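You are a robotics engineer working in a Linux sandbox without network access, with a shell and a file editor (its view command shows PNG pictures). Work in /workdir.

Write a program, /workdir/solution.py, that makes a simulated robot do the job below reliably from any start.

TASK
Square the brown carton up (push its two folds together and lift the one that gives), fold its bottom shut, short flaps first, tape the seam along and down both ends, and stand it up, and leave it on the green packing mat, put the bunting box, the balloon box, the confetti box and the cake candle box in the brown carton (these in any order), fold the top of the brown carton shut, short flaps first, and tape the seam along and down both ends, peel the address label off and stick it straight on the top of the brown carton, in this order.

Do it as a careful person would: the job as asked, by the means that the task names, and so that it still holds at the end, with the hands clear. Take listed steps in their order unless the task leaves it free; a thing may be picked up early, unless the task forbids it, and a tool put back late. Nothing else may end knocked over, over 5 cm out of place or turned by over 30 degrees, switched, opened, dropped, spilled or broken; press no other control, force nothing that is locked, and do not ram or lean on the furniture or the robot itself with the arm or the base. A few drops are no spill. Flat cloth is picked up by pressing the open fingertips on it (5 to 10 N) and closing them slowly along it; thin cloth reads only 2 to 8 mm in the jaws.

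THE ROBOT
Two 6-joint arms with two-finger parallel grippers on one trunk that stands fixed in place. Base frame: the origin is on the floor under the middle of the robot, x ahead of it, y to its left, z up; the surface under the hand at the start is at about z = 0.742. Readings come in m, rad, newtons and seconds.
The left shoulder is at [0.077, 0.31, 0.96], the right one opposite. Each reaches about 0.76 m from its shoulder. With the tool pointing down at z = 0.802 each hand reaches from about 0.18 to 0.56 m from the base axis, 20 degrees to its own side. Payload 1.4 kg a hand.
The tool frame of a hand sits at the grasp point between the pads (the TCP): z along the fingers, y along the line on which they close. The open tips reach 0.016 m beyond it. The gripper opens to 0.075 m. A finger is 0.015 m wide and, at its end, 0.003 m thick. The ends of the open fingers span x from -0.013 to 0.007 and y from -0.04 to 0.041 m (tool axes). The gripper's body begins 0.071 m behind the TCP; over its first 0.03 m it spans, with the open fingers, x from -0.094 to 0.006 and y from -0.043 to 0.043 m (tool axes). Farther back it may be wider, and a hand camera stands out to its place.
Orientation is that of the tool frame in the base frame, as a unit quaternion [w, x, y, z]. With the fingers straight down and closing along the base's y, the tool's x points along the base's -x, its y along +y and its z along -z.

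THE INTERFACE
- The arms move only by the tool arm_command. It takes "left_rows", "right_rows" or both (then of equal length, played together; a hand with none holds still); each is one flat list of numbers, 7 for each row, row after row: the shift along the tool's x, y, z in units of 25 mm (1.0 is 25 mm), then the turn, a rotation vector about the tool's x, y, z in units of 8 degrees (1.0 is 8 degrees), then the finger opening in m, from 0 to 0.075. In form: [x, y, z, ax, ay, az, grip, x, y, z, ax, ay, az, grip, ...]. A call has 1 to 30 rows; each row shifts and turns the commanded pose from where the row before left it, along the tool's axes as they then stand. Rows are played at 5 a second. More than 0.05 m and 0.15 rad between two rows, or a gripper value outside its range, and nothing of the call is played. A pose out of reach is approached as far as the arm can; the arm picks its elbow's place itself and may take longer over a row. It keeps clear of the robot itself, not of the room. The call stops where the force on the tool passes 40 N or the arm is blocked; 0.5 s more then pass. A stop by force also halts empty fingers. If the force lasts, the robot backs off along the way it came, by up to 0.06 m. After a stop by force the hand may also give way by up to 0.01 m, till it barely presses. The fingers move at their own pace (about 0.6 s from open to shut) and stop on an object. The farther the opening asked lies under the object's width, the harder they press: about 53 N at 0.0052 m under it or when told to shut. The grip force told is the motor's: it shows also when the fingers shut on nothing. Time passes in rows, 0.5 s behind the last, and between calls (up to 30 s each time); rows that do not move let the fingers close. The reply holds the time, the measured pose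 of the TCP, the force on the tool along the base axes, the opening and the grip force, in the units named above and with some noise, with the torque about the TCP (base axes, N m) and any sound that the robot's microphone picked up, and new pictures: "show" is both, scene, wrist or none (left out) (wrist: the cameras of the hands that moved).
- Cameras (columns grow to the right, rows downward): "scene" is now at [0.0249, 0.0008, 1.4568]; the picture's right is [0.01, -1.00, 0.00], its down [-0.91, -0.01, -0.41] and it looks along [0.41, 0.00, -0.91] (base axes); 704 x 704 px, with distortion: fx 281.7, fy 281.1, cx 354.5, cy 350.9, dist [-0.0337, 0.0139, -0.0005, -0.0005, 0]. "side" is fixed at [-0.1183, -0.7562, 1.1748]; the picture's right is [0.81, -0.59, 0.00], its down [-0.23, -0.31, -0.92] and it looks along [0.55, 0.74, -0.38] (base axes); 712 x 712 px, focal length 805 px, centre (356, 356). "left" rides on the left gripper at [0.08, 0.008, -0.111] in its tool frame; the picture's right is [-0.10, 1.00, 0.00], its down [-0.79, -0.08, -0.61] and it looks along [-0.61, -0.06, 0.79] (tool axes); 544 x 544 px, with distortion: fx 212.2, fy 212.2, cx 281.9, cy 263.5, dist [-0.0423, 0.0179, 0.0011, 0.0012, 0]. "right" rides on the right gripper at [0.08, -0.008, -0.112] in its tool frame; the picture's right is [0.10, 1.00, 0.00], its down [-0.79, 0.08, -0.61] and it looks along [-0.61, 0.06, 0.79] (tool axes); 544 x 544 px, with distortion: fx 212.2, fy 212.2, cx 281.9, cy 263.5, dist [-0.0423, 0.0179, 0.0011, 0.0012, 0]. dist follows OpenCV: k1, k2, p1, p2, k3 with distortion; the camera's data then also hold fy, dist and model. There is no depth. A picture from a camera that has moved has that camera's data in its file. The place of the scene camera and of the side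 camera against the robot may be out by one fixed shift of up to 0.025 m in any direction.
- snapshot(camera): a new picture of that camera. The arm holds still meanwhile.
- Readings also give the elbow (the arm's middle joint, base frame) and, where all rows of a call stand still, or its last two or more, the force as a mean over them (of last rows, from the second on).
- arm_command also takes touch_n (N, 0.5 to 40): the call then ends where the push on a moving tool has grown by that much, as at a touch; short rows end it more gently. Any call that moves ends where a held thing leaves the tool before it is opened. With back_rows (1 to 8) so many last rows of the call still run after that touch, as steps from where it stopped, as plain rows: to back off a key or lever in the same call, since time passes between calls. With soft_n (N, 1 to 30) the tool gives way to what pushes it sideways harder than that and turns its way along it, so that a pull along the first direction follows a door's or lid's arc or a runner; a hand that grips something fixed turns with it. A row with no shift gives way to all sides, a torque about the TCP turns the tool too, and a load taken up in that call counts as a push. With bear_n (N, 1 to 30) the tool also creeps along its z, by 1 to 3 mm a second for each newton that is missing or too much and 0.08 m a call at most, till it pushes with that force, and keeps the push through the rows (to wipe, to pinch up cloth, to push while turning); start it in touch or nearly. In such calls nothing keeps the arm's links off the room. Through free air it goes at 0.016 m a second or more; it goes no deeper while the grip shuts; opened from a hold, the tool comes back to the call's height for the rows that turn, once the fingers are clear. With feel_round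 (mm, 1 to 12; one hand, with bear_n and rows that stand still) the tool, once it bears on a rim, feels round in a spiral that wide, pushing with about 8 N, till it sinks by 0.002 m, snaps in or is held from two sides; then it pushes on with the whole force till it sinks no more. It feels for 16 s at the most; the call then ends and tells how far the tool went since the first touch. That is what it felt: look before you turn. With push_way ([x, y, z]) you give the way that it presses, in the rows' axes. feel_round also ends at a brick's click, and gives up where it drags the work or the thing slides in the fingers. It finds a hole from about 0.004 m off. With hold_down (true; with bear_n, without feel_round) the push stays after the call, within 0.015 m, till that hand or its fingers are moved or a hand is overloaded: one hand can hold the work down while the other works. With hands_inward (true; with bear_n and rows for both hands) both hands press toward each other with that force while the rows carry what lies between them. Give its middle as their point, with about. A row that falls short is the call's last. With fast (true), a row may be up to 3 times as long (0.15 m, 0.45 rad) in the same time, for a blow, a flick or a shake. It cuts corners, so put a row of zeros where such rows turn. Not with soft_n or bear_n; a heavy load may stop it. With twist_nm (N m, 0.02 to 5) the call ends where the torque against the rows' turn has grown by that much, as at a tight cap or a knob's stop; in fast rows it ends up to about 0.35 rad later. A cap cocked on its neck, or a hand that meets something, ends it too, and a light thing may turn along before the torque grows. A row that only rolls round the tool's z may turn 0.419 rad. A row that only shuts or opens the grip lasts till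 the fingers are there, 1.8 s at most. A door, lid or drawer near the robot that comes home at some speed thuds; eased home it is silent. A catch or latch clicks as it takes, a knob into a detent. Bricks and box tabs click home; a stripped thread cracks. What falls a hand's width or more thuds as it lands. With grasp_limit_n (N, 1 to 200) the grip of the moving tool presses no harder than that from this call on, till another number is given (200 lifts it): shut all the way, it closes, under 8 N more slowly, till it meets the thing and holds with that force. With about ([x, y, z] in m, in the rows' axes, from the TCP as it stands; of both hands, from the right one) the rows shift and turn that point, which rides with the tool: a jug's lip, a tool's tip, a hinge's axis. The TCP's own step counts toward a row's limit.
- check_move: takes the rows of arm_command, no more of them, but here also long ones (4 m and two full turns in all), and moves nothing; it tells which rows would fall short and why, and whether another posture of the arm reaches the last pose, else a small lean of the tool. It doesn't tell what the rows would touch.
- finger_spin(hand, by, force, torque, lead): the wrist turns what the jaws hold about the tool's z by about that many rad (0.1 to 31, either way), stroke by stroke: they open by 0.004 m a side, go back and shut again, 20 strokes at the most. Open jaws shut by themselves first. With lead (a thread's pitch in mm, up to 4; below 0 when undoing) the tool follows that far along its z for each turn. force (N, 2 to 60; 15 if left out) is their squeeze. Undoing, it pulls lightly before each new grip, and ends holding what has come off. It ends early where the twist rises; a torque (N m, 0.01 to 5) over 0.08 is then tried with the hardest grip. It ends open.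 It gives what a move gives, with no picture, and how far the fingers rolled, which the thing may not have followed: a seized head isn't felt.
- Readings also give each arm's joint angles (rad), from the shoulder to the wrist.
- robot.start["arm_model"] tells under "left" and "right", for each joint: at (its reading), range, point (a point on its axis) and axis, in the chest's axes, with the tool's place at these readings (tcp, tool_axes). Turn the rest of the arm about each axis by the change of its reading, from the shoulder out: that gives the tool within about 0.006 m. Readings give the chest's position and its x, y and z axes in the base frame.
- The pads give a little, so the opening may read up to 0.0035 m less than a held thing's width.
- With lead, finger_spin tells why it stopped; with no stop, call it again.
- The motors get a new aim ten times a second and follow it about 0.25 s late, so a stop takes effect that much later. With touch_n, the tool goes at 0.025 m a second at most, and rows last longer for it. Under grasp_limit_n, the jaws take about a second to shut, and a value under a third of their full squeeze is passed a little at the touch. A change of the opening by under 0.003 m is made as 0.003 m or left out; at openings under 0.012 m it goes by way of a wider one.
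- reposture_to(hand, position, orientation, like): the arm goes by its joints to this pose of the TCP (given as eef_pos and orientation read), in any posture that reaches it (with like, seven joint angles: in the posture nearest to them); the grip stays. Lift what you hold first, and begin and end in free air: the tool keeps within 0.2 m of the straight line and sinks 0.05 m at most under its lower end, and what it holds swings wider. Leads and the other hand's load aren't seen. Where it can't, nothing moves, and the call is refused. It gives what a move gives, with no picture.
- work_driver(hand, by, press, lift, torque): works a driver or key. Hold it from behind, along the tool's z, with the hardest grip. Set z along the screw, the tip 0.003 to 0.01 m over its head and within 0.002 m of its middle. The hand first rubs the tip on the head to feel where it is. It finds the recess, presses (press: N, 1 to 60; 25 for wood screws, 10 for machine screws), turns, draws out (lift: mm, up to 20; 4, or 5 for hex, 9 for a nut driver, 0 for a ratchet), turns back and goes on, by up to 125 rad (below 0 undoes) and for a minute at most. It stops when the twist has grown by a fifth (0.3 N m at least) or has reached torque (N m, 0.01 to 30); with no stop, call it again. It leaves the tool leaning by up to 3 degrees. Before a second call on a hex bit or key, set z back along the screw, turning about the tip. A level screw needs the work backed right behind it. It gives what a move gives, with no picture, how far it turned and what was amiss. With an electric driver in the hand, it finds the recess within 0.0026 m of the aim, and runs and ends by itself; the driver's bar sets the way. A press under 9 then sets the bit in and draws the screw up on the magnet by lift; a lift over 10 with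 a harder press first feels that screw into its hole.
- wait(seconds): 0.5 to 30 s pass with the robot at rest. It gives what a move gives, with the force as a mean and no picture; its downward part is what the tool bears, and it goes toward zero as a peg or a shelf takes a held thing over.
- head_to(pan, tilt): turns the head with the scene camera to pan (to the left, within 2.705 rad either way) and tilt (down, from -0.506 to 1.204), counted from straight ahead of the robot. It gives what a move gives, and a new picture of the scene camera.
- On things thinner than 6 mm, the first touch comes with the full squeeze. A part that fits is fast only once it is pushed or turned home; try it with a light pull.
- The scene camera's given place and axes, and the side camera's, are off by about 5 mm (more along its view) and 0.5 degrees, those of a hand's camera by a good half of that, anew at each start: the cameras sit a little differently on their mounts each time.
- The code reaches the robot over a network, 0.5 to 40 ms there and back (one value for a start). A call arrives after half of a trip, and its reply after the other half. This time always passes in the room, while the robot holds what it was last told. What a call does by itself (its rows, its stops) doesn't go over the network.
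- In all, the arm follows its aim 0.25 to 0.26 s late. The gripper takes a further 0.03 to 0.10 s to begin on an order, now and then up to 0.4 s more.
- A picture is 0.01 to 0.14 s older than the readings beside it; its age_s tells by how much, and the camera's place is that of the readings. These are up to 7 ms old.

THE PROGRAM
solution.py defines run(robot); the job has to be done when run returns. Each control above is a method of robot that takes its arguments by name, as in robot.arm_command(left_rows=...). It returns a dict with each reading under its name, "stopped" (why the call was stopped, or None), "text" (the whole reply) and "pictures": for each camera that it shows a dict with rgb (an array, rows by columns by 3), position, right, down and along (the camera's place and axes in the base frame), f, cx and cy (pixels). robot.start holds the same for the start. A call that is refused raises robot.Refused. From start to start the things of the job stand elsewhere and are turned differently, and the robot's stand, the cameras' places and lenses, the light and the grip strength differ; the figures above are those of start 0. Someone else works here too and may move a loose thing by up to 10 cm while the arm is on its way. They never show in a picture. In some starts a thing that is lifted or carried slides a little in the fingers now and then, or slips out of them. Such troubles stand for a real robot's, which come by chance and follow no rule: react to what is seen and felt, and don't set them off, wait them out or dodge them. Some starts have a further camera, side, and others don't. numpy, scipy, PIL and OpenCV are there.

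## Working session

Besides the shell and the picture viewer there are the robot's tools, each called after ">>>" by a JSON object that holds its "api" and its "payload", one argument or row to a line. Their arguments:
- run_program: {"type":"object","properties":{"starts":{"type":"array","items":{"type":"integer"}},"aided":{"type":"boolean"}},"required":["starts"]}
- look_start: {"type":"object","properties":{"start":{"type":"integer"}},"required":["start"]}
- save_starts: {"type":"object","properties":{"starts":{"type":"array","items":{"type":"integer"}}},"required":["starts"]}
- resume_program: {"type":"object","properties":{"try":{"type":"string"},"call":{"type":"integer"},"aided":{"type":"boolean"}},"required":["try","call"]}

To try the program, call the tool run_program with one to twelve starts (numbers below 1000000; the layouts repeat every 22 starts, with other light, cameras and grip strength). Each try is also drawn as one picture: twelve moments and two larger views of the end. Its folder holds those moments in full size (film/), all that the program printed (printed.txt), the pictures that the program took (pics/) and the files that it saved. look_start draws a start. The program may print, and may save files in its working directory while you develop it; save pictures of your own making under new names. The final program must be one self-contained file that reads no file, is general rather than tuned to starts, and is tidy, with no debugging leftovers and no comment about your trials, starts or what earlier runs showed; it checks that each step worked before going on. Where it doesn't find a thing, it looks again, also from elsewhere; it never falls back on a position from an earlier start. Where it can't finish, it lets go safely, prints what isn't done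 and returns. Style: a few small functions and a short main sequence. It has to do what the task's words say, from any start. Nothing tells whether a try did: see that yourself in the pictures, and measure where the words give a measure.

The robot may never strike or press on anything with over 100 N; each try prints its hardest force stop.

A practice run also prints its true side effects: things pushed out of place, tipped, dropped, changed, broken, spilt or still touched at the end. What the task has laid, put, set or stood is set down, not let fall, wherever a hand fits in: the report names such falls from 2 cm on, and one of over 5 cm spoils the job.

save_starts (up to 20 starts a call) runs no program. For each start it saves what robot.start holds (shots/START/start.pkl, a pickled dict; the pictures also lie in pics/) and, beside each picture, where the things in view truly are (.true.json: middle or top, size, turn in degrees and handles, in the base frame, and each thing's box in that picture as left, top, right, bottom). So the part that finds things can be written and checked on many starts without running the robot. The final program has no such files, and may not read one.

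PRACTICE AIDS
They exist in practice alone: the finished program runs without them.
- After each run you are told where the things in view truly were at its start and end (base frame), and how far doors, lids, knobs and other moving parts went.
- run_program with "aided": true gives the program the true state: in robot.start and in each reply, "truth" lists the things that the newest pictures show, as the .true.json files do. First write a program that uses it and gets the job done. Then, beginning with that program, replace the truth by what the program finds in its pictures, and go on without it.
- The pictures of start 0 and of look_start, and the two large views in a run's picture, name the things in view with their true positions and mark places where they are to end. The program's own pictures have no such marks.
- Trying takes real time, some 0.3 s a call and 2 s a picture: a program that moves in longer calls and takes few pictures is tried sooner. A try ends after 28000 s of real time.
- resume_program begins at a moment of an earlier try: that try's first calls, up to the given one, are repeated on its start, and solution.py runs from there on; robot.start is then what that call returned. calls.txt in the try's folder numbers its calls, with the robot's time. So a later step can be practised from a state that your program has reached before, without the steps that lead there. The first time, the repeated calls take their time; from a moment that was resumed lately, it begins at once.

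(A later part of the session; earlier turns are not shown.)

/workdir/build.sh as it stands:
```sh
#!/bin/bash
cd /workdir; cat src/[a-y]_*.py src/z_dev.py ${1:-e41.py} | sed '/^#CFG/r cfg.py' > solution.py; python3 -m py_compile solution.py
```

```bash
cd /workdir && cat src/f_see.py src/g_handle.py src/h_square.py
```

```text
# ---------------------------------------------------------------- fitting models to a picture

HUES = {"carton": (15, 41, 0.2), "red": (345, 372, 0.42), "bunting box": (315, 350, 0.14), "cake candle box": (200, 240, 0.25),
        "balloon box": (85, 142, 0.18), "confetti box": (43, 62, 0.35), "mat": (146, 178, 0.22)}
EDGES = np.array([a + (b - a) * np.linspace(0, 1, 13)[:, None]
                  for a, b in product(CORNERS, CORNERS) if (b - a).sum() == abs(b - a).sum() == 2])


class View:
    """What a picture shows of colours and edges, but for the parts that the given balls hide."""

    def __init__(self, cam, hiding=()):
        self.cam, hidden = cam, np.zeros(cam.image.shape[:2], np.uint8)
        self.hue, self.strength, self.light = cv2.split(cv2.cvtColor(cv2.GaussianBlur(cam.image, (0, 0), 0.6), cv2.COLOR_RGB2HSV))
        for *p, radius in hiding:
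            depth = (p - cam.p) @ cam.R[:, 2]
            if depth > 0.15:
                cv2.circle(hidden, cam.pixel(p).astype(int).tolist(), int(cam.f[0] * (radius + 0.012) / depth * 1.2), 1, -1)
        self.dark = (self.light < 0.53) & (self.strength < np.where(abs(self.hue - 235) < 45, 0.38, 0.15))
        self.bare = hidden == 0
        shade = np.log(cv2.GaussianBlur(cam.image, (0, 0), 0.7) + 0.1)
        steep = np.hypot(cv2.Sobel(shade, -1, 1, 0), cv2.Sobel(shade, -1, 0, 1)).mean(2) / 8
        self.shade = shade.mean(2)
        self.edges = (steep / (steep + 0.08) - 0.2).astype(np.float32) * self.bare

    def coloured(self, name):
        if name == "dark":
            return self.dark & self.bare
        low, high, least = HUES[name]
        return ((self.hue - low) % 360 < high - low) & (self.strength > least) & ~self.dark & self.bare

    def patch(self, name, zone):
        """The convex outline, filled, of the largest patch of this colour within the zone, or None."""
        mask = self.coloured(name) & zone
        count, parts = cv2.connectedComponents(cv2.morphologyEx(mask.astype(np.uint8), cv2.MORPH_CLOSE, np.ones((5, 5))))
        sizes = np.bincount(parts[mask], minlength=count + 1)
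        if sizes.max() < 40:
            return None
        outline = cv2.convexHull(cv2.findNonZero((parts == sizes.argmax()).astype(np.uint8)))
        return cv2.fillConvexPoly(np.zeros(mask.shape, np.uint8), outline, 1) > 0

    def votes(self, mask, unknown=False):
        return (np.where(mask, 1, -1) * (self.bare & ~(unknown & ~mask))).astype(np.float32)

    def cover(self, votes, solids):
        """The sum of the votes under the outlines of these convex solids."""
        outlines = [cv2.convexHull((self.cam.pixel(points) * 16).clip(-1e5, 1e5).astype(np.int32)) for points in solids]
        every = np.vstack(outlines)[:, 0] // 16
        (left, top), (right, bottom) = np.maximum(every.min(0) - 1, 0), every.max(0).clip(0) + 3
        votes = votes[top:bottom, left:right]
        canvas = np.zeros(votes.shape, np.uint8)
        for outline in outlines if votes.size else ():
            cv2.fillConvexPoly(canvas, outline - np.int32([left, top]) * 16, 255, cv2.LINE_AA, 4)
        return float((canvas * votes).sum()) / 255

    def agreement(self, mask, solids):
        """The share that the mask and the outlines of these solids have in common, dark parts left aside."""
        votes = self.votes(mask, self.dark)
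        return self.cover(np.maximum(votes, 0), solids) / max(1, (votes > 0).sum() - self.cover(np.minimum(votes, 0), solids))

    def along_edges(self, blocks):
        """How well the edges of these blocks, as far as they don't hide each other, lie on the picture's edges."""
        P = np.concatenate([block.points(EDGES[block.half[abs(EDGES[:, 0] - EDGES[:, 1]).argmax(1)] > 0.005]) for block in blocks])
        uv, rays = self.cam.pixel(P), ((P[:, 1:] + P[:, :-1]) / 2 - self.cam.p).reshape(-1, 3)
        seen = np.ones(len(rays), bool)
        for block in blocks:
            d, eye = block.R.T @ rays.T + 1e-9, ((self.cam.p - block.p) @ block.R)[:, None]
            middle, half = -eye / d, block.half[:, None] / abs(d)
            enter = (middle - half).max(0)
            seen &= (enter > (middle + half).min(0)) | (enter > 0.999)
        values = np.nan_to_num(sample(self.edges, (uv[:, 1:] + uv[:, :-1]) / 2)) * np.linalg.norm(np.diff(uv, axis=1), axis=2)
        return float(values.ravel() @ seen)

    def fluting(self, flap):
        """How much the picture flickers along the flap's free edge, where the card's flutes show."""
        shades = sample(self.shade, self.cam.pixel(flap.points(Y + np.linspace(-0.9, 0.9, int(flap.half[0] / 0.002))[:, None] * X)))
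        steps = np.nan_to_num(abs(np.diff(shades)))
        return float((steps / (steps + 0.08)).sum())

    def match(self, votes, blocks, weight=4):
        return self.cover(votes, [block.points(CORNERS) for block in blocks]) + weight * self.along_edges(blocks)


def search(score, spread, rounds=24, count=40):
    """The numbers, within some spreads of zero, that score best: each round draws new ones round the last round's best."""
    chance, mean, cov = np.random.default_rng(0), np.zeros(len(spread)), np.diag(np.square(spread))
    for _ in range(rounds):
        tries = np.vstack([mean, chance.multivariate_normal(mean, cov, count)])
        best = tries[np.argsort([-score(x) for x in tries])[:count // 5]]
        mean, cov = best.mean(0), 0.6 * cov + 0.4 * (best - mean).T @ (best - mean) / len(best)
    return mean


def best_place(view, mask, height, score, yaws):
    """The point at this height and the axes that score best, starting from the middle of the mask."""
    p = view.cam.on_level(np.argwhere(mask).mean(0)[::-1], height)
    yaw = max(yaws * DEG, key=lambda yaw: score(p, rot(yaw * Z)))
    x = search(lambda x: score(p + (x[0], x[1], 0), rot((yaw + x[2]) * Z)), (0.008, 0.008, 0.12), 16, 30)
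    return p + (x[0], x[1], 0), rot((yaw + x[2]) * Z)


# ---------------------------------------------------------------- finding the things

BOXES = {"cake candle box": V(0.085, 0.045, 0.022), "bunting box": V(0.1, 0.052, 0.03),
         "balloon box": V(0.08, 0.05, 0.036), "confetti box": V(0.07, 0.05, 0.035)}
FEEDER, LABEL, GUN_SIZE = V(0.118, 0.12, 0.075), V(0.114, 0.076), V(0.307, 0.125, 0.058)
BOARD_LEAN = 28 * DEG
RING = np.array([(np.cos(a), np.sin(a), z) for a in np.arange(20) * np.pi / 10 for z in (-1, 1)])
GUN_PARTS = (CORNERS * (0.0624, 0.009, 0.013) + (-0.088, -0.0146, 0.0046), RING * (0.034, 0.034, 0) + (0.0363, 0.0106, 0.0264),
             RING * (0.0536, 0.0536, 0.024) + (0.0363, 0.0106, 0.0033))


class Gun(Block):
    """The tape gun on its side: x from the handle to the nose, y toward the roll."""

    def __init__(self, p, R):
        super().__init__(p, R, GUN_SIZE / 2)
        self.parts = [Block(p + R @ V(-0.088, -0.0175, 0), R, (0.066, 0.02, 0.022)),
                      Block(p + R @ V(0.036, 0.01, 0), R, (0.054, 0.054, 0.029)),
                      Block(p + R @ V(0.11, -0.035, 0), R, (0.045, 0.028, 0.029))]

    def clearance(self, balls):
        return min(part.clearance(balls) for part in self.parts)


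def table_zone(cam, mat, low=(-0.22, -0.66), high=(0.42, 0.66)):
    """The pixels that show this part of the table."""
    rows, columns = cam.image.shape[:2]
    rays = cam.ray(np.stack(np.meshgrid(np.arange(2.0, columns, 4), np.arange(2.0, rows, 4)), -1))
    P = (cam.p + rays * (mat[2] - cam.p[2]) / np.minimum(rays[..., 2:], -1e-3) - mat)[..., :2]
    return cv2.resize(((P > low) & (P < high)).all(2).astype(np.uint8), (columns, rows), interpolation=cv2.INTER_NEAREST) > 0


def find_mat(cam):
    """The middle of the mat's top, going by the camera's given place, or None."""
    mask = View(cam).coloured("mat") & table_zone(cam, V(0.5, 0, TABLE_TOP), (-0.3, -0.45), (0.35, 0.45))
    P = cam.on_level(np.argwhere(cv2.erode(mask.astype(np.uint8), np.ones((2, 2))))[:, ::-1] - 0.5, MAT_TOP) if mask.sum() > 800 else []
    return np.percentile(P, (0.5, 99.5), axis=0).mean(0) if len(P) > 300 else None


def find_block(view, colour, size, zone, yaws=np.arange(-90, 90, 15), more=lambda block: []):
    """The block of this size and colour that lies on the table, or None; more gives further blocks that show their edges with it."""
    mask = view.patch(colour, zone)
    if mask is None:
        return None
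    votes = view.votes(mask, view.dark)

    def score(p, R):
        block = Block(p, R, size / 2)
        return view.cover(votes, [block.points(CORNERS)]) + 4 * view.along_edges([block, *more(block)])

    block = Block(*best_place(view, mask, TABLE_TOP + size[2] / 2, score, yaws), size / 2)
    return block if view.agreement(mask, [block.points(CORNERS)]) > 0.5 else None


def label_on(feeder):
    return Block(feeder.points(V(-0.44, 0, 1.01)), feeder.R, V(*LABEL / 2, 0.0002))


class Feeder(Block):
    """The label feeder: its x runs along the label, from the end that stands out."""

    def clearance(self, balls):
        return min(super().clearance(balls), label_on(self).clearance(balls) - 0.005)


def find_feeder(view, zone):
    block = find_block(view, "dark", FEEDER, zone, np.arange(-180, 180, 4), lambda feeder: [label_on(feeder)])
    return block and Feeder(block.p, block.R, block.half)


def reds_in(view, zone):
    return cv2.morphologyEx((view.coloured("red") & zone).astype(np.uint8), cv2.MORPH_OPEN, np.ones((3, 3))) > 0


def find_gun(view, zone):
    """The gun as it lies on its side, found by its red handle and hub and its roll of tape, or None."""
    red, origin = reds_in(view, zone), V(-0.03, -0.003, 0.012)
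    if red.sum() < 100:
        return None
    reds, wholes = view.votes(view.coloured("red"), view.dark), view.votes(view.coloured("red") | view.coloured("carton"), view.dark)

    def score(p, R):
        handle, hub, roll = [p + (points - origin) @ R.T for points in GUN_PARTS]
        return view.cover(reds, [handle, hub]) + view.cover(wholes, [handle, roll])

    p, R = best_place(view, red, TABLE_TOP + GUN_SIZE[2] / 2 + origin[2], score, np.arange(-180, 180, 12))
    return Gun(p - R @ origin, R) if score(p, R) > 1.5 * red.sum() else None


def find_board(view, mat):
    """The board that leans behind the mat, placed by its brown drawings; without them, the room where it could be."""
    brown = view.coloured("carton") & (view.strength > 0.27)
    _, parts, stats, _ = cv2.connectedComponentsWithStats(brown.astype(np.uint8))
    by_gun = cv2.dilate(view.coloured("red").astype(np.uint8), np.ones((5, 5))) > 0
    elsewhere = np.unique(parts[by_gun | ~table_zone(view.cam, mat, (0.165, -0.42), (1.2, 0.5))])
    pixels = np.argwhere(~np.isin(parts, elsewhere) & (stats[parts, cv2.CC_STAT_AREA] > 30))[:, ::-1] * 1.0
    R, foot, width = rot(BOARD_LEAN * Y), mat + V(0.175, 0, 0), 0.26
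    if len(pixels) > 300:
        foot[0] = np.percentile(view.cam.on_level(pixels, TABLE_TOP + 0.017)[:, 0], 0.5) - 0.012
        rays = view.cam.ray(pixels)
        across = view.cam.p[1] + rays[:, 1] * ((foot - view.cam.p) @ R[:, 0]) / (rays @ R[:, 0])
        foot[1], width = np.percentile(across, (1, 99)).mean(), 0.22
    return Block(foot + R @ V(0.01, 0, 0.15), R, V(0.01, width, 0.15))


def loose_flaps(carton):
    """The flaps whose angle a picture has to tell."""
    if abs(carton.R[2, 1]) < 0.5:
        return [(carton.facing(Z), TOP if carton.rigid else BOTTOM)]
    return [] if carton.shut(carton.upper) else [(wall, carton.upper) for wall in WALLS]


def fit_carton(view, votes, guess):
    """The carton near guess that fits the picture best, and its score."""
    flaps, near, skewing = loose_flaps(guess), (guess.near, guess.upper), not guess.rigid
    trust = np.r_[0.14, [0.2] * len(flaps)]

    def varied(x):
        bent = {key: min(guess.flaps[key] + angle, (77 if key[0] in ("front", "back") else 91) * DEG) for key, angle in zip(flaps, x[4:])}
        carton = guess.but(skew=max(guess.skew + x[3] * skewing, 2 * DEG), flaps={**guess.flaps, **bent})
        return carton.placed(V(*(guess.middle[:2] + x[:2]), carton.middle[2]), rot(x[2] * Z) @ guess.R)

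    def score(x):
        carton = varied(x)
        flutes = view.fluting(carton.flap(*near)) if len(flaps) > 1 else 0
        return view.match(votes, carton.blocks()) + 18 * flutes - 20 * np.log1p(np.square(x[3:] / trust)).sum()

    x = search(score, np.r_[0.009, 0.009, 0.05, trust], 14, 40)
    for n, key in enumerate(flaps):
        swung = [np.where(np.arange(len(x)) == 4 + n, angle - guess.flaps[key], x) for angle in np.arange(-40, 91, 3) * DEG]
        x = max([x, *swung], key=score)
    x = x + search(lambda step: score(x + step), np.r_[0.003, 0.003, 0.02, trust / 2.5], 16, 40)
    return varied(x), score(x)


# ---------------------------------------------------------------- handling the carton by a flap

def turning(carton, goal, angle, height):
    """The steps by which the carton is lifted, turned by angle about its length and set down like goal."""
    rest = rotvec(goal.R @ (rot(carton.seam * angle) @ carton.R).T)
    last = min(height, goal.middle[2] + 0.025)
    return [carton, *[carton.placed(V(*(carton.middle + (goal.middle - carton.middle) * t)[:2], np.interp(t, (0.7, 1), (height, last))),
                                    rot(rest * t) @ rot(carton.seam * angle * t) @ carton.R)
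                      for t in np.linspace(0, 1, int(abs(angle) / 0.39) + 4)], goal]


def take_flap(rig, steps, name, end, hands, grips, dip=0.0):
    """Pinch a long flap so that the hand can go through the steps; grips offers where along it, how far out and how slanting.

    With dip, the hand comes turned ahead by that much about the crease."""
    first, flaps = steps[0], [step.flap(name, end) for step in steps]
    crease, out, inward = first.on_flap(name, end)

    def ways(hand):
        for (along, radius, swing), side in product(grips(hand), (1, -1)):
            z = -out * np.cos(swing * DEG) - hand.s * first.seam * np.sin(swing * DEG)
            p, R = crease + out * radius + first.seam * along, frame(z, cross(inward, z) * side)
            poses = [(flap.p + flap.R @ flaps[0].R.T @ (p - flaps[0].p), flap.R @ flaps[0].R.T @ R, 0.0) for flap in flaps]
            poses[0], opening = (p, rot(cross(inward, out) * dip) @ R, 0.0), min(0.03 + 0.04 * dip, OPEN)
            yield [backed(poses[0], 0.05, opening), backed(poses[0], 0, opening), *poses, backed(poses[-1], 0.045, 0.03)]

    hand, path = choose_hand(ways, list(rig.things.values()), hands)
    park(rig, rig.other(hand), first)
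    rig.travel(hand, path[0], first.blocks())
    confirm(rig, first)
    rig.move({hand: path[1:2]}, speed=0.1)
    if not 0.001 < rig.grip(hand, 0.0, grasp_limit_n=35) < 0.0055:
        raise Failed("the fingers missed the flap")
    return hand, path[2:]


def lead(rig, hand, path):
    """Go through the path with the pinched flap, and let go."""
    rig.move({hand: path[:-1]}, speed=0.08, turn=0.4, rest=1)
    rig.grip(hand, 0.03)
    rig.move({hand: path[-1:]}, speed=0.1)


def take_near_flap(rig, steps, hands):
    """Pinch the near flap from above, or from its end where it leans in."""
    carton = steps[0]
    ends = (70, 85) if carton.flaps[carton.near, carton.upper] > 12 * DEG else ()
    return take_flap(rig, steps, carton.near, carton.upper, hands,
                     lambda hand: [(hand.s * 0.05, 0.058, swing) for swing in (45, 35, 55)]
                     + [(hand.s * (LONG / 2 - 0.02), 0.056, swing) for swing in ends])


def slide(rig, carton, goal):
    """Draw the standing carton to goal by its near flap."""
    lead(rig, *take_near_flap(rig, turning(carton, goal, 0, carton.middle[2] + 0.003), rig.hands))
    return goal


def hold_down(rig, carton, spots, poses):
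    """Press the left fingertips on the shut carton, at one of these spots from its top's middle, clear of the right hand in these poses.

    Returns the path by which to let go."""
    presses = [tips(carton.top + spot + 0.003 * Z, lean(yaw, pitch)) for spot, pitch, yaw in product(spots, (45, 50, 55), (-30, -15, -45))]
    above, press, firmly = choose(rig.left, [[raised(press, 0.04), press, pushing(press, -18 * Z)] for press in presses], (),
                                  [np.vstack(bodies(rig.right, poses))])
    rig.travel(rig.left, above, carton.blocks())
    rig.move({rig.left: [press, firmly]}, speed=0.06, rest=1)
    return [press, above]


# ---------------------------------------------------------------- squaring the carton up

def raise_flap(rig, carton):
    """Slip a fingertip between the two layers and bend the upper flap up, to bare the lower one."""
    v = carton.R[:, 1]
    yaw, things = bearing(v) / DEG, list(rig.things.values())

    def lift(R):
        arc = [pushing(low_tip(carton.spot(0.085, -0.0365 - FLAP * np.cos(a), 0.003 + FLAP * np.sin(a)), R, OPEN),
                       5 * (np.cos(a) * Z + np.sin(a) * v) * (a > 0)) for a in np.linspace(0, 60, 7) * DEG]
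        return [low_tip(carton.spot(0.085, along, 0.003), R, OPEN) for along in (-0.137, -0.12)] + arc

    def plan(hand, holder):
        path = choose(hand, [lift(lean(yaw - hand.s * turn, pitch, camera * hand.s)) for camera in (90, -90) for pitch in (38, 32, 45)
                             for turn in (10, 0, 20, -10, 30, -20, 40, 50, 60, 70)], things, enough=0.02)
        holds = [[tips(carton.spot(0.09 - holder.s * 0.055, -0.02, 0.01), R)]
                 for R in leanings(holder, carton.middle, turns=(20, 40, 60, 0, 80), pitches=(60, 50, 45))]
        return hand, path, holder, choose(holder, [way * len(path) for way in holds], things, bodies(hand, path), enough=0.015)[0]

    hands = rig.hands[::-1] if yaw > -15 else rig.hands
    try:
        hand, path, holder, hold = plan(*hands)
    except Failed:
        hand, path, holder, hold = plan(*hands[::-1])
    rig.travel(holder, raised(hold, 0.03), carton.blocks())
    rig.travel(hand, raised(path[0], 0.03), carton.blocks())
    confirm(rig, carton)
    rig.move({holder: [hold, pushing(hold, -16 * Z)], hand: [raised(path[0], 0.008)]}, speed=0.08)
    for height in (0, 0.0016, -0.0016, 0.0032):
        rig.settle({hand: raised(path[0], height)}, within=0.0007)
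        rig.move({hand: [raised(path[1], height)]}, speed=0.03, rest=1)
        if hand.force @ v > -7:
            break
    else:
        raise Failed("the fingertip finds no gap under the flap")
    rig.move({hand: [raised(pose, height) for pose in path[2:]]}, speed=0.07, rest=1)
    rig.move({hand: [(path[-1][0] - 0.04 * v + 0.02 * Z, *path[-1][1:3])], holder: [hold, raised(hold, 0.06)]}, speed=0.1)
    return carton.but(flaps={**carton.flaps, ("back", BOTTOM): -32 * DEG})


def shift(rig, carton, goal):
    """Draw the lying carton over the mat, by its raised flap, to lie like goal."""
    along, flap = np.clip((carton.middle - carton.wall("back").p) @ carton.seam, -0.05, 0.05), ("back", BOTTOM)
    bent = {**carton.flaps, flap: min(carton.flaps[flap], -42 * DEG)}
    steps = turning(carton.but(flaps=bent), goal.but(flaps=bent), 0, carton.middle[2] + 0.012)
    grips = [(along, 0.056, swing) for swing in (0, 20, -20, 40, -40, 60, -60)]
    lead(rig, *take_flap(rig, [carton, *steps[1:]], *flap, rig.hands, lambda hand: grips, carton.flaps[flap] - bent[flap]))
    return goal


def upend(rig, carton, goal):
    """Stand the lying carton up like goal, by the upper one of the flaps that point toward the robot."""
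    name, steps = carton.facing(Z), turning(carton, goal, 90 * DEG, rig.mat[2] + 0.17)
    dip = max(0.0, carton.flaps[name, goal.upper] + 28 * DEG)
    lead(rig, *take_flap(rig, steps[:1] + steps[1 + int(dip / 0.2):], name, goal.upper, rig.hands,
                         lambda hand: [(hand.s * (LONG / 2 - 0.02), 0.045, swing) for swing in (80, 65, 95, 50) if dip < 0.15]
                         + [(hand.s * along, 0.058, swing) for along in (0.03, 0) for swing in (45, 55, 35)], dip))
    return goal


def fold_walls(rig, carton, angle):
    """Hold the lower layer down, push the free fold toward the other and lift it along its arc up to angle."""
    left, right = rig.hands
    (u, v, _), things = carton.R.T, list(rig.things.values())
    flat = carton.skew < 20 * DEG
    pins = [tips(carton.spot(0.074 if flat else -0.035, -0.098, 0.001), lean(bearing(v) / DEG - turn, 38, 90))
            for turn in ((15, 10, 20) if flat else (5, 15, 25))]
    before, pin = choose(left, [[backed(pin, 0.055), pin] for pin in pins], things, enough=0.015)
    way_in = [(pin[0] - 0.032 * v + 0.014 * Z, *pin[1:])] * (not flat) + [raised(pin, 0.005), pin]

    def on_wall(a, R, off=0.0):
        along, out = u * np.cos(a) + Z * np.sin(a), u * np.sin(a) - Z * np.cos(a)
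        return tips(carton.spot(LONG / 2, 0, 0) + along * 0.135 + out * (0.006 + off), R)

    def arc(R):
        angles = np.linspace(max(carton.skew, 8 * DEG), angle, 12)
        if flat:
            start = [tips(carton.spot(0.275, 0, -0.0005), R), pushing(tips(carton.spot(0.249, 0, -0.0005), R), -4 * u)]
        else:
            start = [(on_wall(carton.skew, R, 0.01)[0] + distance * u, R, 0.0) for distance in (0.04, 0)]
        return start + [pushing(on_wall(a, R), 3.5 * (Z * np.cos(a) - u * np.sin(a))) for a in angles]

    path = choose(right, [arc(rot(Z * turn * DEG) @ frame(-Z * np.sin(pitch * DEG) - u * np.cos(pitch * DEG), -v))
                          for pitch in ((50, 45) if flat else (35, 40)) for turn in (0, -20, -40)], things, bodies(left, [pin]))
    rig.travel(right, raised(path[0], 0.02), carton.blocks())
    rig.travel(left, before, carton.blocks())
    rig.move({left: [*way_in, pushing(pin, -15 * Z + 3 * v)]}, speed=0.08)
    rig.settle({right: path[0]})
    rig.move({right: path[1:]}, speed=0.07, rest=1)
    tell(rig, 'folded')  # DEV
    back = np.linspace(angle, max(angle - 72 * DEG, 15 * DEG), 7)
    rig.move({right: [on_wall(a, path[0][1]) for a in back] + [(on_wall(back[-1], path[0][1])[0] + 0.05 * u, path[0][1])]}, speed=0.1)
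    rig.move({left: [*way_in[::-1], before]}, speed=0.1)
    return carton.but(skew=angle - 57 * DEG)


def squeeze(rig, steps, spot):
    """Take the carton through the steps between two fingertips that press on its end walls, at this spot from its middle."""
    carton, things = steps[0], list(rig.things.values())

    def pressing(hand, share, turn, pitch):
        way = []
        for step in steps:
            inward = -hand.s * step.seam
            p = step.middle + step.R @ carton.R.T @ spot - inward * (LONG / 2 + BOARD + 0.002)
            z = lean(bearing(inward) / DEG + np.clip(hand.s * turn + share * (90 - bearing(step.seam) / DEG), -45, 45), pitch)[:, 2]
            way.append(pushing(tips(p, frame(z, hand.s * unit(cross(z, inward)) - 0.5 * inward)), 17 * inward + 0.5 * Z))
        return [(way[0][0] - 0.03 * unit(way[0][3]), *way[0][1:3]), *way, (way[-1][0] - 0.03 * unit(way[-1][3]), *way[-1][1:3])]

    def along(first, last, **options):
        rig.move({hand: path[first:last] for hand, path in paths.items()}, speed=0.05, **options)
        if max(hand.force @ unit(path[last - 1][3]) for hand, path in paths.items()) > -6:
            raise Failed("the carton isn't between the hands")

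    paths = {hand: choose(hand, [pressing(hand, *way) for way in product((0, 0.5, 1), (22, 28, 16), (25, 32, 45))], things)
             for hand in rig.hands}
    for hand in rig.hands:
        rig.travel(hand, paths[hand][0], carton.blocks())
    rig.settle({hand: path[0] for hand, path in paths.items()}, within=0.002)
    confirm(rig, carton)
    rig.move({hand: [path[1][:3]] for hand, path in paths.items()}, speed=0.05)
    along(1, 2, rest=1)
    tell(rig, 'squeezed')  # DEV
    along(2, 3, rest=3)
    tell(rig, 'hanging')  # DEV
    along(3, len(steps) + 1, rest=1)
    tell(rig, 'down')  # DEV
    rig.move({hand: [path[-2][:3], path[-1]] for hand, path in paths.items()}, speed=0.05)
    return steps[-1]


def carry(rig, carton, goal):
    """Move the shut carton to stand like goal."""
    return squeeze(rig, turning(carton, goal, 0, carton.middle[2] + 0.003), 0.015 * Z)


def lay_over(rig, carton, goal):
    """Lay the carton, which stands on its open flaps, on its far wall like goal.

    Held near its upper near edge, it hangs aslant, and comes down on that wall."""
    edge = goal.flap(goal.facing(-Z), TOP)
    edge = edge.p + edge.R[:, 1] * FLAP / 2
    steps = [goal.placed(edge + rot(-a * goal.seam) @ (goal.middle - edge) + lift * Z, rot(-a * goal.seam) @ goal.R)
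             for a, lift in zip(V(40, 40, 30, 20, 10, 0) * DEG, (0.015, 0, 0, 0, 0, 0))]
    return squeeze(rig, [carton, *steps], 0.048 * cross(Z, carton.seam) + 0.027 * Z)
```

```bash
cd /workdir && echo 'RESUME=[]; UNTIL=2' > cfg.py && ./build.sh && cat src/z_dev.py | head -170
```

```text
# ================================================================ dev harness
import pickle, os, sys, json, traceback, time
np.set_printoptions(precision=3, suppress=True, linewidth=170)
LOG = open('log.txt', 'w'); DRY = False; HOOK = None
def say(*a):
    LOG.write(" ".join(map(str,a))+"\n"); LOG.flush()
TRACE=open('trace.txt','w')
def trace(n,name,k,r):
    fs=[f.name for f in traceback.extract_stack()[:-2] if f.name not in ('g','call','play','move','work','experiment','run','<lambda>','<module>') and 'solution' in f.filename][-3:]
    out='%d %.0fs %s %s'%(n,r.get('clock',0),'/'.join(fs),name if name!='arm_command' else 'rows%d'%(len(k.get('left_rows') or k.get('right_rows'))//7))
    if name=='snapshot': out+=' '+k['camera']
    for h in ('left','right'):
        if h+'_rows' in k and 'RIG' in globals():
            hand=getattr(RIG,h); hand.read(r); p,R=hand.pose
            out+=' | %s tip %s f %s o %.4f'%(h[0].upper(),((p+R[:,2]*TIP)*1000).round().astype(int),hand.force.round().astype(int),hand.opening)
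    if 'right_rows' in k and RIG.right.weight>1 and RIG.carton:
        c=RIG.carton; b=RIG.right.body(RIG.right.pose); d=b[-4:-2,:3].mean(0)-c.top; n=b[-17,:3]-b[-13,:3]
        out+=' roller s %.0f x %.0f z %.0f rise %.0f tq %.2f'%(d@c.seam*1000,d@cross(c.seam,Z)*1000,d[2]*1000,np.arctan2(n[2],n@c.seam)/DEG,RIG.right.torque@cross(c.seam,Z)); a=unit(b[-3,:3]-b[-4,:3]); a*=np.sign(a[0]); out+=' tilt %.1f yaw %.1f'%(np.arcsin(a[2])/DEG,np.arcsin(a@c.seam)/DEG)
    out+=' '+' '.join(l for l in r.get('text','').split('\n') if l.startswith('heard'))
    TRACE.write(out+'\n'); TRACE.flush()
class Counted:
    def __init__(s, robot, n=0): s.r = robot; s.Refused = getattr(robot,'Refused',ValueError); s.n = n; s.start = robot.start; s.truth = {}; s.note(robot.start)
    def note(s, r):
        s.now = {t['name']: t for t in r.get('truth', [])}
        s.truth.update(s.now)
    def __getattr__(s, name):
        f = getattr(s.r, name)
        def g(**k):
            r = f(**k); s.n += 1; s.note(r)
            trace(s.n,name,k,r)
            if r.get('stopped'): say('   [%d] stop:' % s.n, str(r['stopped'])[:150])
            for line in r.get('text', '').split('\n'):
                if not line.startswith(('heard: rip','left_', 'right_', 'clock', 'chest', 'head', 'left joints', 'right joints', 'stopped in', 'stops so', 'taken')) and line: say('   [%d] text:' % s.n, line[:200])
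            return r
        return g
class Packer(pickle.Pickler):
    def persistent_id(s,o):
        return (type(o).__name__,o.__dict__) if globals().get(type(o).__name__) is type(o) and hasattr(o,'__dict__') else None
class Unpacker(pickle.Unpickler):
    def persistent_load(s,k):
        o=globals()[k[0]].__new__(globals()[k[0]]); o.__dict__.update(k[1]); return o
def checkpoint(rig, name, **state):
    robot, reply = rig.robot, rig.reply; rig.robot = rig.reply = None
    f=open(f'cp_{name}.pkl', 'wb'); Packer(f,4).dump(dict(n=robot.n, truth=robot.truth, rig={k: v for k, v in rig.__dict__.items() if k not in ('left', 'right', 'hands')}, hands=[h.__dict__ for h in rig.hands], state=state)); f.close()
    rig.robot, rig.reply = robot, reply; say('== cp', name, 'call', robot.n)
def restore(robot, path):
    d = Unpacker(open(path, 'rb')).load(); c = Counted(robot, d['n']); c.truth = {**d['truth'], **c.truth}
    rig = Rig.__new__(Rig); rig.things={}; rig.__dict__.update(d['rig']); rig.robot, rig.reply = c, robot.start
    rig.hands = [Hand.__new__(Hand) for _ in range(2)]
    for h, s in zip(rig.hands, d['hands']): h.trim=np.zeros(3); h.astray=False; h.hold(); h.__dict__.update(s)
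    rig.left, rig.right = rig.hands
    globals()['RIG'] = rig
    return rig, d['state']
TELL=True
def tell(rig, tag='', cams=None, names=None, T=None):
    if cams is None and not TELL: return
    T = dict(T or {})
    if cams is None: cams=('side','scene') if rig.side else ('scene',)
    for c in cams:
        rig.call('snapshot', camera=c); T.update(rig.robot.now)
    out = []
    for n, t in T.items():
        if 'now' in t: out.append(n[13:].replace(' flap', '').replace('bottom', 'B').replace('top', 'T') + '=%.0f' % t['now'])
        elif n in (names or ('brown carton',)): out.append('%s %s y%s t%s' % (n, t.get('centre'), t.get('yaw'), t.get('tilt')))
    out = [o.replace('brown carton','C').replace('front ','f').replace('back ','b').replace('left ','l').replace('right ','r') for o in out if not o.endswith(('=0','=-0')) and not o.startswith('back wall')]
    say('[%d]' % rig.robot.n, *([tag, 'L', rig.left.pose[0], rig.left.force.round(0), 'R', rig.right.pose[0], rig.right.force.round(0)] if tag else []), ' '.join(sorted(out)))
    return T
def run(robot):
    try: experiment(robot)
    except KeyboardInterrupt: say('enough')
    except Exception: say(traceback.format_exc()); _print('EXC')
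def tip(p,Rm,g=0.0): return (p-Rm[:,2]*TIP,Rm,g)
def flat(T):
    c=T['brown carton']; C=V(*c['centre'][:2],0.742); a=c['yaw']*DEG; u=V(np.cos(a),np.sin(a),0); return C,u,np.cross(Z,u)
def stiff(rig,h):
    q0=joints_for(h.side,*h.aim)[0]; q1=joints_for(h.side,*h.reading)[0]; p,_,P,A=chain(h.side,q1); J=np.vstack([np.cross(A,p-P).T,A.T])
    say('     ',h.side,'dq',q1-q0,'tau',(J.T@np.r_[h.force,rig.reply[h.side+'_wrist_torque']]).round(2))
def chk(h,pose,tag=''):
    b=balls(h.side,pose[:2],pose[2] if len(pose)>2 else 0); say('   chk',tag,h.side,'room %.2f plinth %.3f table %.3f'%(h.room(pose[:2]),PLINTH.clearance(b),TABLE.clearance(b[4:])))
def fresh(robot):
    rig=Rig(Counted(robot)); globals()['RIG']=rig; return rig
def low(p,Rm,g=0.075):
    "pose that puts the lower finger's tip at p"
    up=Rm[:,1]*np.sign(Rm[2,1]); return (p-Rm[:,2]*TIP+up*(g/2+0.0015),Rm,g)
def campose(at, target, up):
    "tool pose that puts the hand camera at `at`, with `target` in the free upper part of the picture; `up`: where tool x points"
    d=unit(target-at); R=frame(d,up)@rot(Y*12*DEG); return at-R@CAMERA,R
def merit(h,pose,blocks=()):
    b=balls(h.side,pose[:2],pose[2] if len(pose)>2 else 0)
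    return min(h.room(pose[:2])*0.1,PLINTH.clearance(b),TABLE.clearance(b[4:]),*[k.clearance(b) for k in blocks])
def bestview(h,at,target,other=None,blocks=()):
    d=unit(target-at); e=unit(np.cross(d,V(0.3,0.2,1))); out=[]
    ob=balls(other.side,other.pose,other.opening) if other else None
    for a in np.arange(0,360,15)*DEG:
        for t in (-5,0,5):
            R=frame(d,rot(d*a)@e)@rot(Y*t*DEG); pose=(at-R@CAMERA,R,0.075); m=merit(h,pose,blocks)
            if other:
                b=balls(h.side,pose[:2],0.075); m=min(m,(np.linalg.norm(b[:,None,:3]-ob[None,:,:3],axis=2)-b[:,None,3]-ob[None,:,3]).min())
            out.append((m,pose))
    m,pose=max(out,key=lambda o:o[0]); say('   view merit %.3f'%m,pose[0]); return pose if m>0.005 else None
def truth_blocks(T,gun=None):
    out=[]
    for n,t in T.items():
        if n.endswith(' box') or n in ('label feeder','red tape gun'): out.append(Block(t['centre'],rot(Z*t['yaw']*DEG),V(*t['size'])/2))
    if gun and 'red tape gun' not in T: out.append(Block(V(gun[0],gun[1],0.769),rot(Z*gun[2]*DEG),V(0.307,0.125,0.058)/2))
    return out
def angles(T): return {n[13:].replace(' flap','').replace('bottom','B').replace('top','T'):t['now'] for n,t in T.items() if 'now' in t}
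def true_carton(rig,guess=None,cams=('side','scene'),tag='see',T=None):
    if DRY: return guess
    T=tell(rig,tag,cams,None,T); old=rig.robot.truth; c=guess.but() if guess else None
    if c is None:
        C,u,v=flat(old); c=Carton(C+BOARD*Z,np.column_stack([u,v,Z]))
    for n,t in T.items():
        w=n.split()
        if 'now' not in t: continue
        if w[3]=='wall': c.skew=(180-t['now'] if w[2]=='back' else t['now'])*DEG
        else: c.flaps[w[2],1 if w[3]=='top' else -1]=t['now']*DEG
    def res(x):
        k=c.but(p=c.p+x[:3],R=rot(x[3:])@c.R); out=[]
        for n,t in T.items():
            w=n.split()
            if n=='brown carton': out+=[*(k.wall('front').p-t['centre'])]
            elif 'now' in t: out+=[*((k.wall(w[2]) if w[3]=='wall' else k.flap(w[2],1 if w[3]=='top' else -1)).p-t['centre'])]
        return np.r_[out,x*1e-4]
    f=least_squares(res,np.zeros(6)); x=f.x
    if abs(f.fun).max()>0.002: say('   true_carton misfit %.4f'%abs(f.fun).max())
    return c.but(p=c.p+x[:3],R=rot(x[3:])@c.R)
def flatten(c):
    "the same carton with its axes snapped to the level"
    k=np.argmax(abs(c.R[2])); n=c.R[:,k]*np.sign(c.R[2,k]); ax=np.cross(n,Z)
    return c.placed(c.middle,rot(ax)@c.R)
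def why(hand,path,blocks,other=None):
    out=[]
    for n,pose in enumerate(path):
        q,r=joints_for(hand.side,*pose[:2]); m=np.minimum(q-LOW,HIGH-q); out.append((0.15*r if r>=0.03 else r-1,n,'reach' if r<m.min()-1e-9 else 'J%d'%(m.argmin()+1)))
        if r<0.03: continue
        b=hand.body(pose)
        for k,blk,bb,e in [('plinth',PLINTH,b,0),('table',TABLE,b[10:],0.004)]+[('blk%d'%i,x,b,0) for i,x in enumerate(blocks)]:
            cl=[blk.clearance(x[None]) for x in bb]; out.append((min(cl)+e,n,'%s/ball%d'%(k,np.argmin(cl)+len(b)-len(bb))))
        if other is not None: out.append((apart(b,other[min(n,len(other)-1)]),n,'other'))
    seen=set(); res=[]
    for v,n,k in sorted(out):
        if k.split('/')[0] not in seen and len(res)<3 and v<0.03: seen.add(k.split('/')[0]); res.append('%s@%d %.3f'%(k,n,v))
    return ', '.join(res)

_play=Rig.play; CHUNK=0; GUNTRUTH=0
def play(rig,tracks,**o):
    n=max(len(t) for t in tracks.values())
    if not CHUNK or rig.right.weight<1 or rig.right not in tracks or rig.stage!='tape' or np.linalg.norm((rig.right.body(rig.right.pose)[-3,:3]-rig.carton.top)*(1,1,2))>0.21: return _play(rig,tracks,**o)
    for k in range(0,n,CHUNK):
        _play(rig,{h:t[k:k+CHUNK] for h,t in tracks.items() if t[k:k+CHUNK]},**o)
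        if GUNTRUTH:
            rig.call('snapshot',camera='scene'); t=rig.robot.now.get('red tape gun')
            if t: TRACE.write('   true gun %s\n'%{k:v for k,v in t.items() if k not in ('name','box','size')})
Rig.play=play
_move=Rig.move; STEP=0
def move(rig,paths,**o):
    n=max(len(p) for p in paths.values())
    if not STEP or n<8 or DRY: return _move(rig,paths,**o)
    for k in range(0,n,STEP):
        r=_move(rig,{h:p[k:k+STEP] for h,p in paths.items() if p[k:k+STEP]},**o); tell(rig,'step%d'%k)
        if r: return r
Rig.move=move
```

>>> {"api": "run_program", "payload": {
  "starts": [69,52]
}}

```text
start 69: the program ran to its end; ended at 373 s after 177 calls; force stops 0; side effects: none; picture: runs/105_start69/film.png
truly, at the start (base frame, m): brown carton middle [0.448, 0.086, 0.744], turned -63.0 degrees; green packing mat top [0.435, 0.1, 0.742], turned -90.0 degrees; bunting box middle [0.426, 0.36, 0.756], turned -153.0 degrees; brown carton inside top [0.408, 0.066, 0.82], turned -63.0 degrees; balloon box middle [0.351, -0.224, 0.758], turned 168.0 degrees; confetti box middle [0.337, -0.373, 0.757], turned -120.0 degrees; cake candle box middle [0.457, 0.517, 0.751], turned -14.0 degrees; address label middle [0.562, 0.404, 0.816], turned -77.0 degrees; brown carton front bottom flap middle [0.368, 0.046, 0.744], turned to 0.0 degrees (shut 90.0, open 0.0); brown carton left bottom flap middle [0.358, 0.075, 0.75], turned to 0.0 degrees (shut 90.0, open 0.0); brown carton back bottom flap middle [0.435, -0.088, 0.753], turned to 0.0 degrees (shut 90.0, open 0.0); brown carton left wall middle [0.434, 0.113, 0.75], turned to 2.0 degrees (shut 90.0, open 0.0); brown carton left top flap middle [0.51, 0.151, 0.75], turned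 to 0.0 degrees (shut 90.0, open 0.0); brown carton back wall middle [0.515, -0.048, 0.753], turned to 178.0 degrees (shut 90.0, open 0.0); brown carton front top flap middle [0.527, 0.125, 0.744], turned to 0.0 degrees (shut 90.0, open 0.0); label feeder middle [0.588, 0.41, 0.777], turned -77.0 degrees
truly, at the end (base frame, m): brown carton middle [0.471, 0.085, 0.744], turned -89.0 degrees; green packing mat top [0.435, 0.1, 0.742], turned -90.0 degrees; bunting box middle [0.425, 0.398, 0.755], turned -91.0 degrees; brown carton inside top [0.426, 0.084, 0.821], turned -89.0 degrees; balloon box middle [0.346, -0.474, 0.758], turned 90.0 degrees; confetti box middle [0.337, -0.373, 0.757], turned -120.0 degrees; cake candle box middle [0.457, 0.517, 0.751], turned -14.0 degrees; address label middle [0.562, 0.404, 0.816], turned -77.0 degrees; brown carton left bottom flap middle [0.385, 0.175, 0.819], turned to 0.0 degrees (shut 90.0, open 0.0)
truly, parts that move: brown carton front bottom flap turns from 90 (shut) to 0 (open) degrees: 0 at the start, 0 to 0.1 on the way, -0 at the end; brown carton left bottom flap turns from 90 (shut) to 0 (open) degrees: 0 at the start, 0 to 0 on the way, 0 at the end; brown carton back bottom flap turns from 90 (shut) to 0 (open) degrees: 0 at the start, -71.1 to 0 on the way, -33 at the end; brown carton left wall turns from 90 (shut) to 0 (open) degrees: 2 at the start, 2 to 78 on the way, 78 at the end; brown carton left top flap turns from 90 (shut) to 0 (open) degrees: 0 at the start, 0 to 0 on the way, 0 at the end; brown carton back wall turns from 90 (shut) to 0 (open) degrees: 178 at the start, 45 to 178 on the way, 102 at the end; brown carton front top flap turns from 90 (shut) to 0 (open) degrees: 0 at the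 start, 0 to 1.2 on the way, 1.2 at the end; brown carton back top flap turns from 90 (shut) to 0 (open) degrees: 0 at the start, 0 to 0 on the way, 0 at the end
DONE

start 52: the program ran to its end; ended at 331 s after 162 calls; force stops 0; side effects: none; picture: runs/105_start52/film.png
truly, at the start (base frame, m): brown carton middle [0.535, 0.115, 0.744], turned -100.0 degrees; green packing mat top [0.535, 0.05, 0.742], turned -90.0 degrees; bunting box middle [0.459, 0.423, 0.755], turned -176.0 degrees; brown carton inside top [0.491, 0.122, 0.82], turned -100.0 degrees; balloon box middle [0.443, -0.241, 0.758], turned 26.0 degrees; confetti box middle [0.45, -0.38, 0.757], turned -59.0 degrees; cake candle box middle [0.439, 0.291, 0.752], turned -171.0 degrees; address label middle [0.675, 0.383, 0.816], turned -88.0 degrees; brown carton left bottom flap middle [0.456, 0.159, 0.75], turned to 0.0 degrees (shut 90.0, open 0.0); brown carton front bottom flap middle [0.447, 0.13, 0.744], turned to 0.0 degrees (shut 90.0, open 0.0); brown carton back bottom flap middle [0.422, -0.018, 0.753], turned to 0.0 degrees (shut 90.0, open 0.0); brown carton right bottom flap middle [0.42, -0.048, 0.746], turned to -0.0 degrees (shut 90.0, open 0.0); brown carton left wall middle [0.54, 0.144, 0.75], turned to 2.0 degrees (shut 90.0, open 0.0); brown carton back wall middle [0.509, -0.033, 0.753], turned to 178.0 degrees (shut 90.0, open 0.0); brown carton left top flap middle [0.623, 0.13, 0.75], turned to 0.0 degrees (shut 90.0, open 0.0); brown carton front top flap middle [0.622, 0.1, 0.744], turned to 0.0 degrees (shut 90.0, open 0.0)
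truly, at the end (base frame, m): brown carton middle [0.49, 0.036, 0.744], turned -89.0 degrees; bunting box middle [0.459, 0.423, 0.755], turned -176.0 degrees; brown carton inside top [0.446, 0.035, 0.821], turned -89.0 degrees; balloon box middle [0.424, -0.303, 0.758], turned 88.0 degrees; confetti box middle [0.425, -0.436, 0.757], turned -90.0 degrees; cake candle box middle [0.447, 0.547, 0.751], turned -90.0 degrees; address label middle [0.675, 0.383, 0.816], turned -88.0 degrees
truly, parts that move: brown carton left bottom flap turns from 90 (shut) to 0 (open) degrees: 0 at the start, 0 to 0.2 on the way, 0.2 at the end; brown carton front bottom flap turns from 90 (shut) to 0 (open) degrees: 0 at the start, -0.1 to 0.2 on the way, -0 at the end; brown carton back bottom flap turns from 90 (shut) to 0 (open) degrees: 0 at the start, -61.8 to 0 on the way, -29.7 at the end; brown carton right bottom flap turns from 90 (shut) to 0 (open) degrees: -0 at the start, -0.1 to 0.1 on the way, 0.1 at the end; brown carton left wall turns from 90 (shut) to 0 (open) degrees: 2 at the start, 2 to 78.9 on the way, 78.9 at the end; brown carton back wall turns from 90 (shut) to 0 (open) degrees: 178 at the start, 45 to 178 on the way, 101.1 at the end; brown carton left top flap turns from 90 (shut) to 0 (open) degrees: 0 at the start, -0.7 to 0 on the way, -0.7 at the end; brown carton front top flap turns from 90 (shut) to 0 (open) degrees: 0 at the start, 0 to 1.2 on the way, 1.2 at the end
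DONE
```

```bash
cd /workdir; sed -n 108,135p runs/104_start69/calls.txt | cut -c1-200; cat runs/104_start69/printed.txt; grep -n "text:\|projected\|choose\|^>" runs/105_start69/log.txt runs/105_start52/log.txt | cut -c1-220 | head -70
```

```text
108 238.8 s arm_command
109 241.5 s arm_command
110 243.0 s arm_command
111 244.2 s arm_command
112 249.3 s arm_command
113 249.3 s snapshot
114 256.2 s arm_command
115 262.1 s arm_command
116 263.1 s arm_command
117 264.2 s arm_command
118 265.9 s arm_command
119 267.0 s arm_command
120 268.5 s arm_command
121 273.1 s arm_command
122 273.8 s reposture_to
123 276.7 s arm_command
124 276.7 s snapshot
125 283.6 s arm_command
126 289.5 s arm_command
127 290.4 s arm_command
128 291.6 s arm_command
129 293.3 s arm_command
130 294.4 s arm_command
131 295.9 s arm_command
132 300.5 s arm_command
133 301.3 s reposture_to
134 304.1 s arm_command
135 304.1 s snapshot
a move fell short: looking again
a move fell short: looking again
a move fell short: looking again
a move fell short: looking again
a move fell short: looking again
a move fell short: looking again
a move fell short: looking again
Stopped, because the carton doesn't show as it should. Not done: squaring the carton up; closing and taping its bottom; standing it up on the mat; putting the boxes in; closing and taping its top; sticking the label on; putting the gun back.
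runs/105_start69/log.txt:13:> set_aside bunting box
runs/105_start69/log.txt:14:   choose left 0.003 [ 0.041 -0.077 -0.996] [-0.467  0.88  -0.087] blk4/ball17@2 0.003
runs/105_start69/log.txt:20:> set_aside balloon box
runs/105_start69/log.txt:27:> raise_flap
runs/105_start69/log.txt:31:> shift
runs/105_start69/log.txt:35:> fold_walls
runs/105_start69/log.txt:39:> fold_walls
runs/105_start69/log.txt:43:> shift
runs/105_start69/log.txt:47:> fold_walls
runs/105_start69/log.txt:48:   [125] text: left hand out of reach, approached as far as the arm can: row 2 (row 2: the arm would meet the robot's body; short by 0.008 m and 0.0 rad)
runs/105_start69/log.txt:53:> fold_walls
runs/105_start69/log.txt:54:   [137] text: left hand out of reach, approached as far as the arm can: row 2 (row 2: the arm would meet the robot's body; short by 0.006 m and 0.0 rad)
runs/105_start69/log.txt:59:> fold_walls
runs/105_start69/log.txt:60:   [149] text: left hand out of reach, approached as far as the arm can: row 2 (row 2: the arm would meet the robot's body; short by 0.006 m and 0.0 rad)
runs/105_start69/log.txt:65:> fold_walls
runs/105_start69/log.txt:67:   [168] text: left hand out of reach, approached as far as the arm can: row 5 (row 5: the arm would meet the robot's body; short by 0.006 m and 0.0 rad)
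runs/105_start52/log.txt:14:> set_aside confetti box
runs/105_start52/log.txt:20:> set_aside cake candle box
runs/105_start52/log.txt:26:> set_aside balloon box
runs/105_start52/log.txt:33:> raise_flap
runs/105_start52/log.txt:35:   [86] text: right hand out of reach, approached as far as the arm can: row 10 (row 10: the arm would meet the other arm; short by 0.01 m and 0.0 rad)
runs/105_start52/log.txt:36:   [87] text: right hand out of reach, approached as far as the arm can: row 1 (row 1: the arm would meet the other arm; short by 0.012 m and 0.017 rad)
runs/105_start52/log.txt:39:   [91] text: right hand out of reach, approached as far as the arm can: row 5 (row 5: the arm would meet the other arm; short by 0.011 m and 0.0 rad)
runs/105_start52/log.txt:42:> shift
runs/105_start52/log.txt:46:> fold_walls
runs/105_start52/log.txt:50:> fold_walls
runs/105_start52/log.txt:54:> shift
runs/105_start52/log.txt:58:> fold_walls
```

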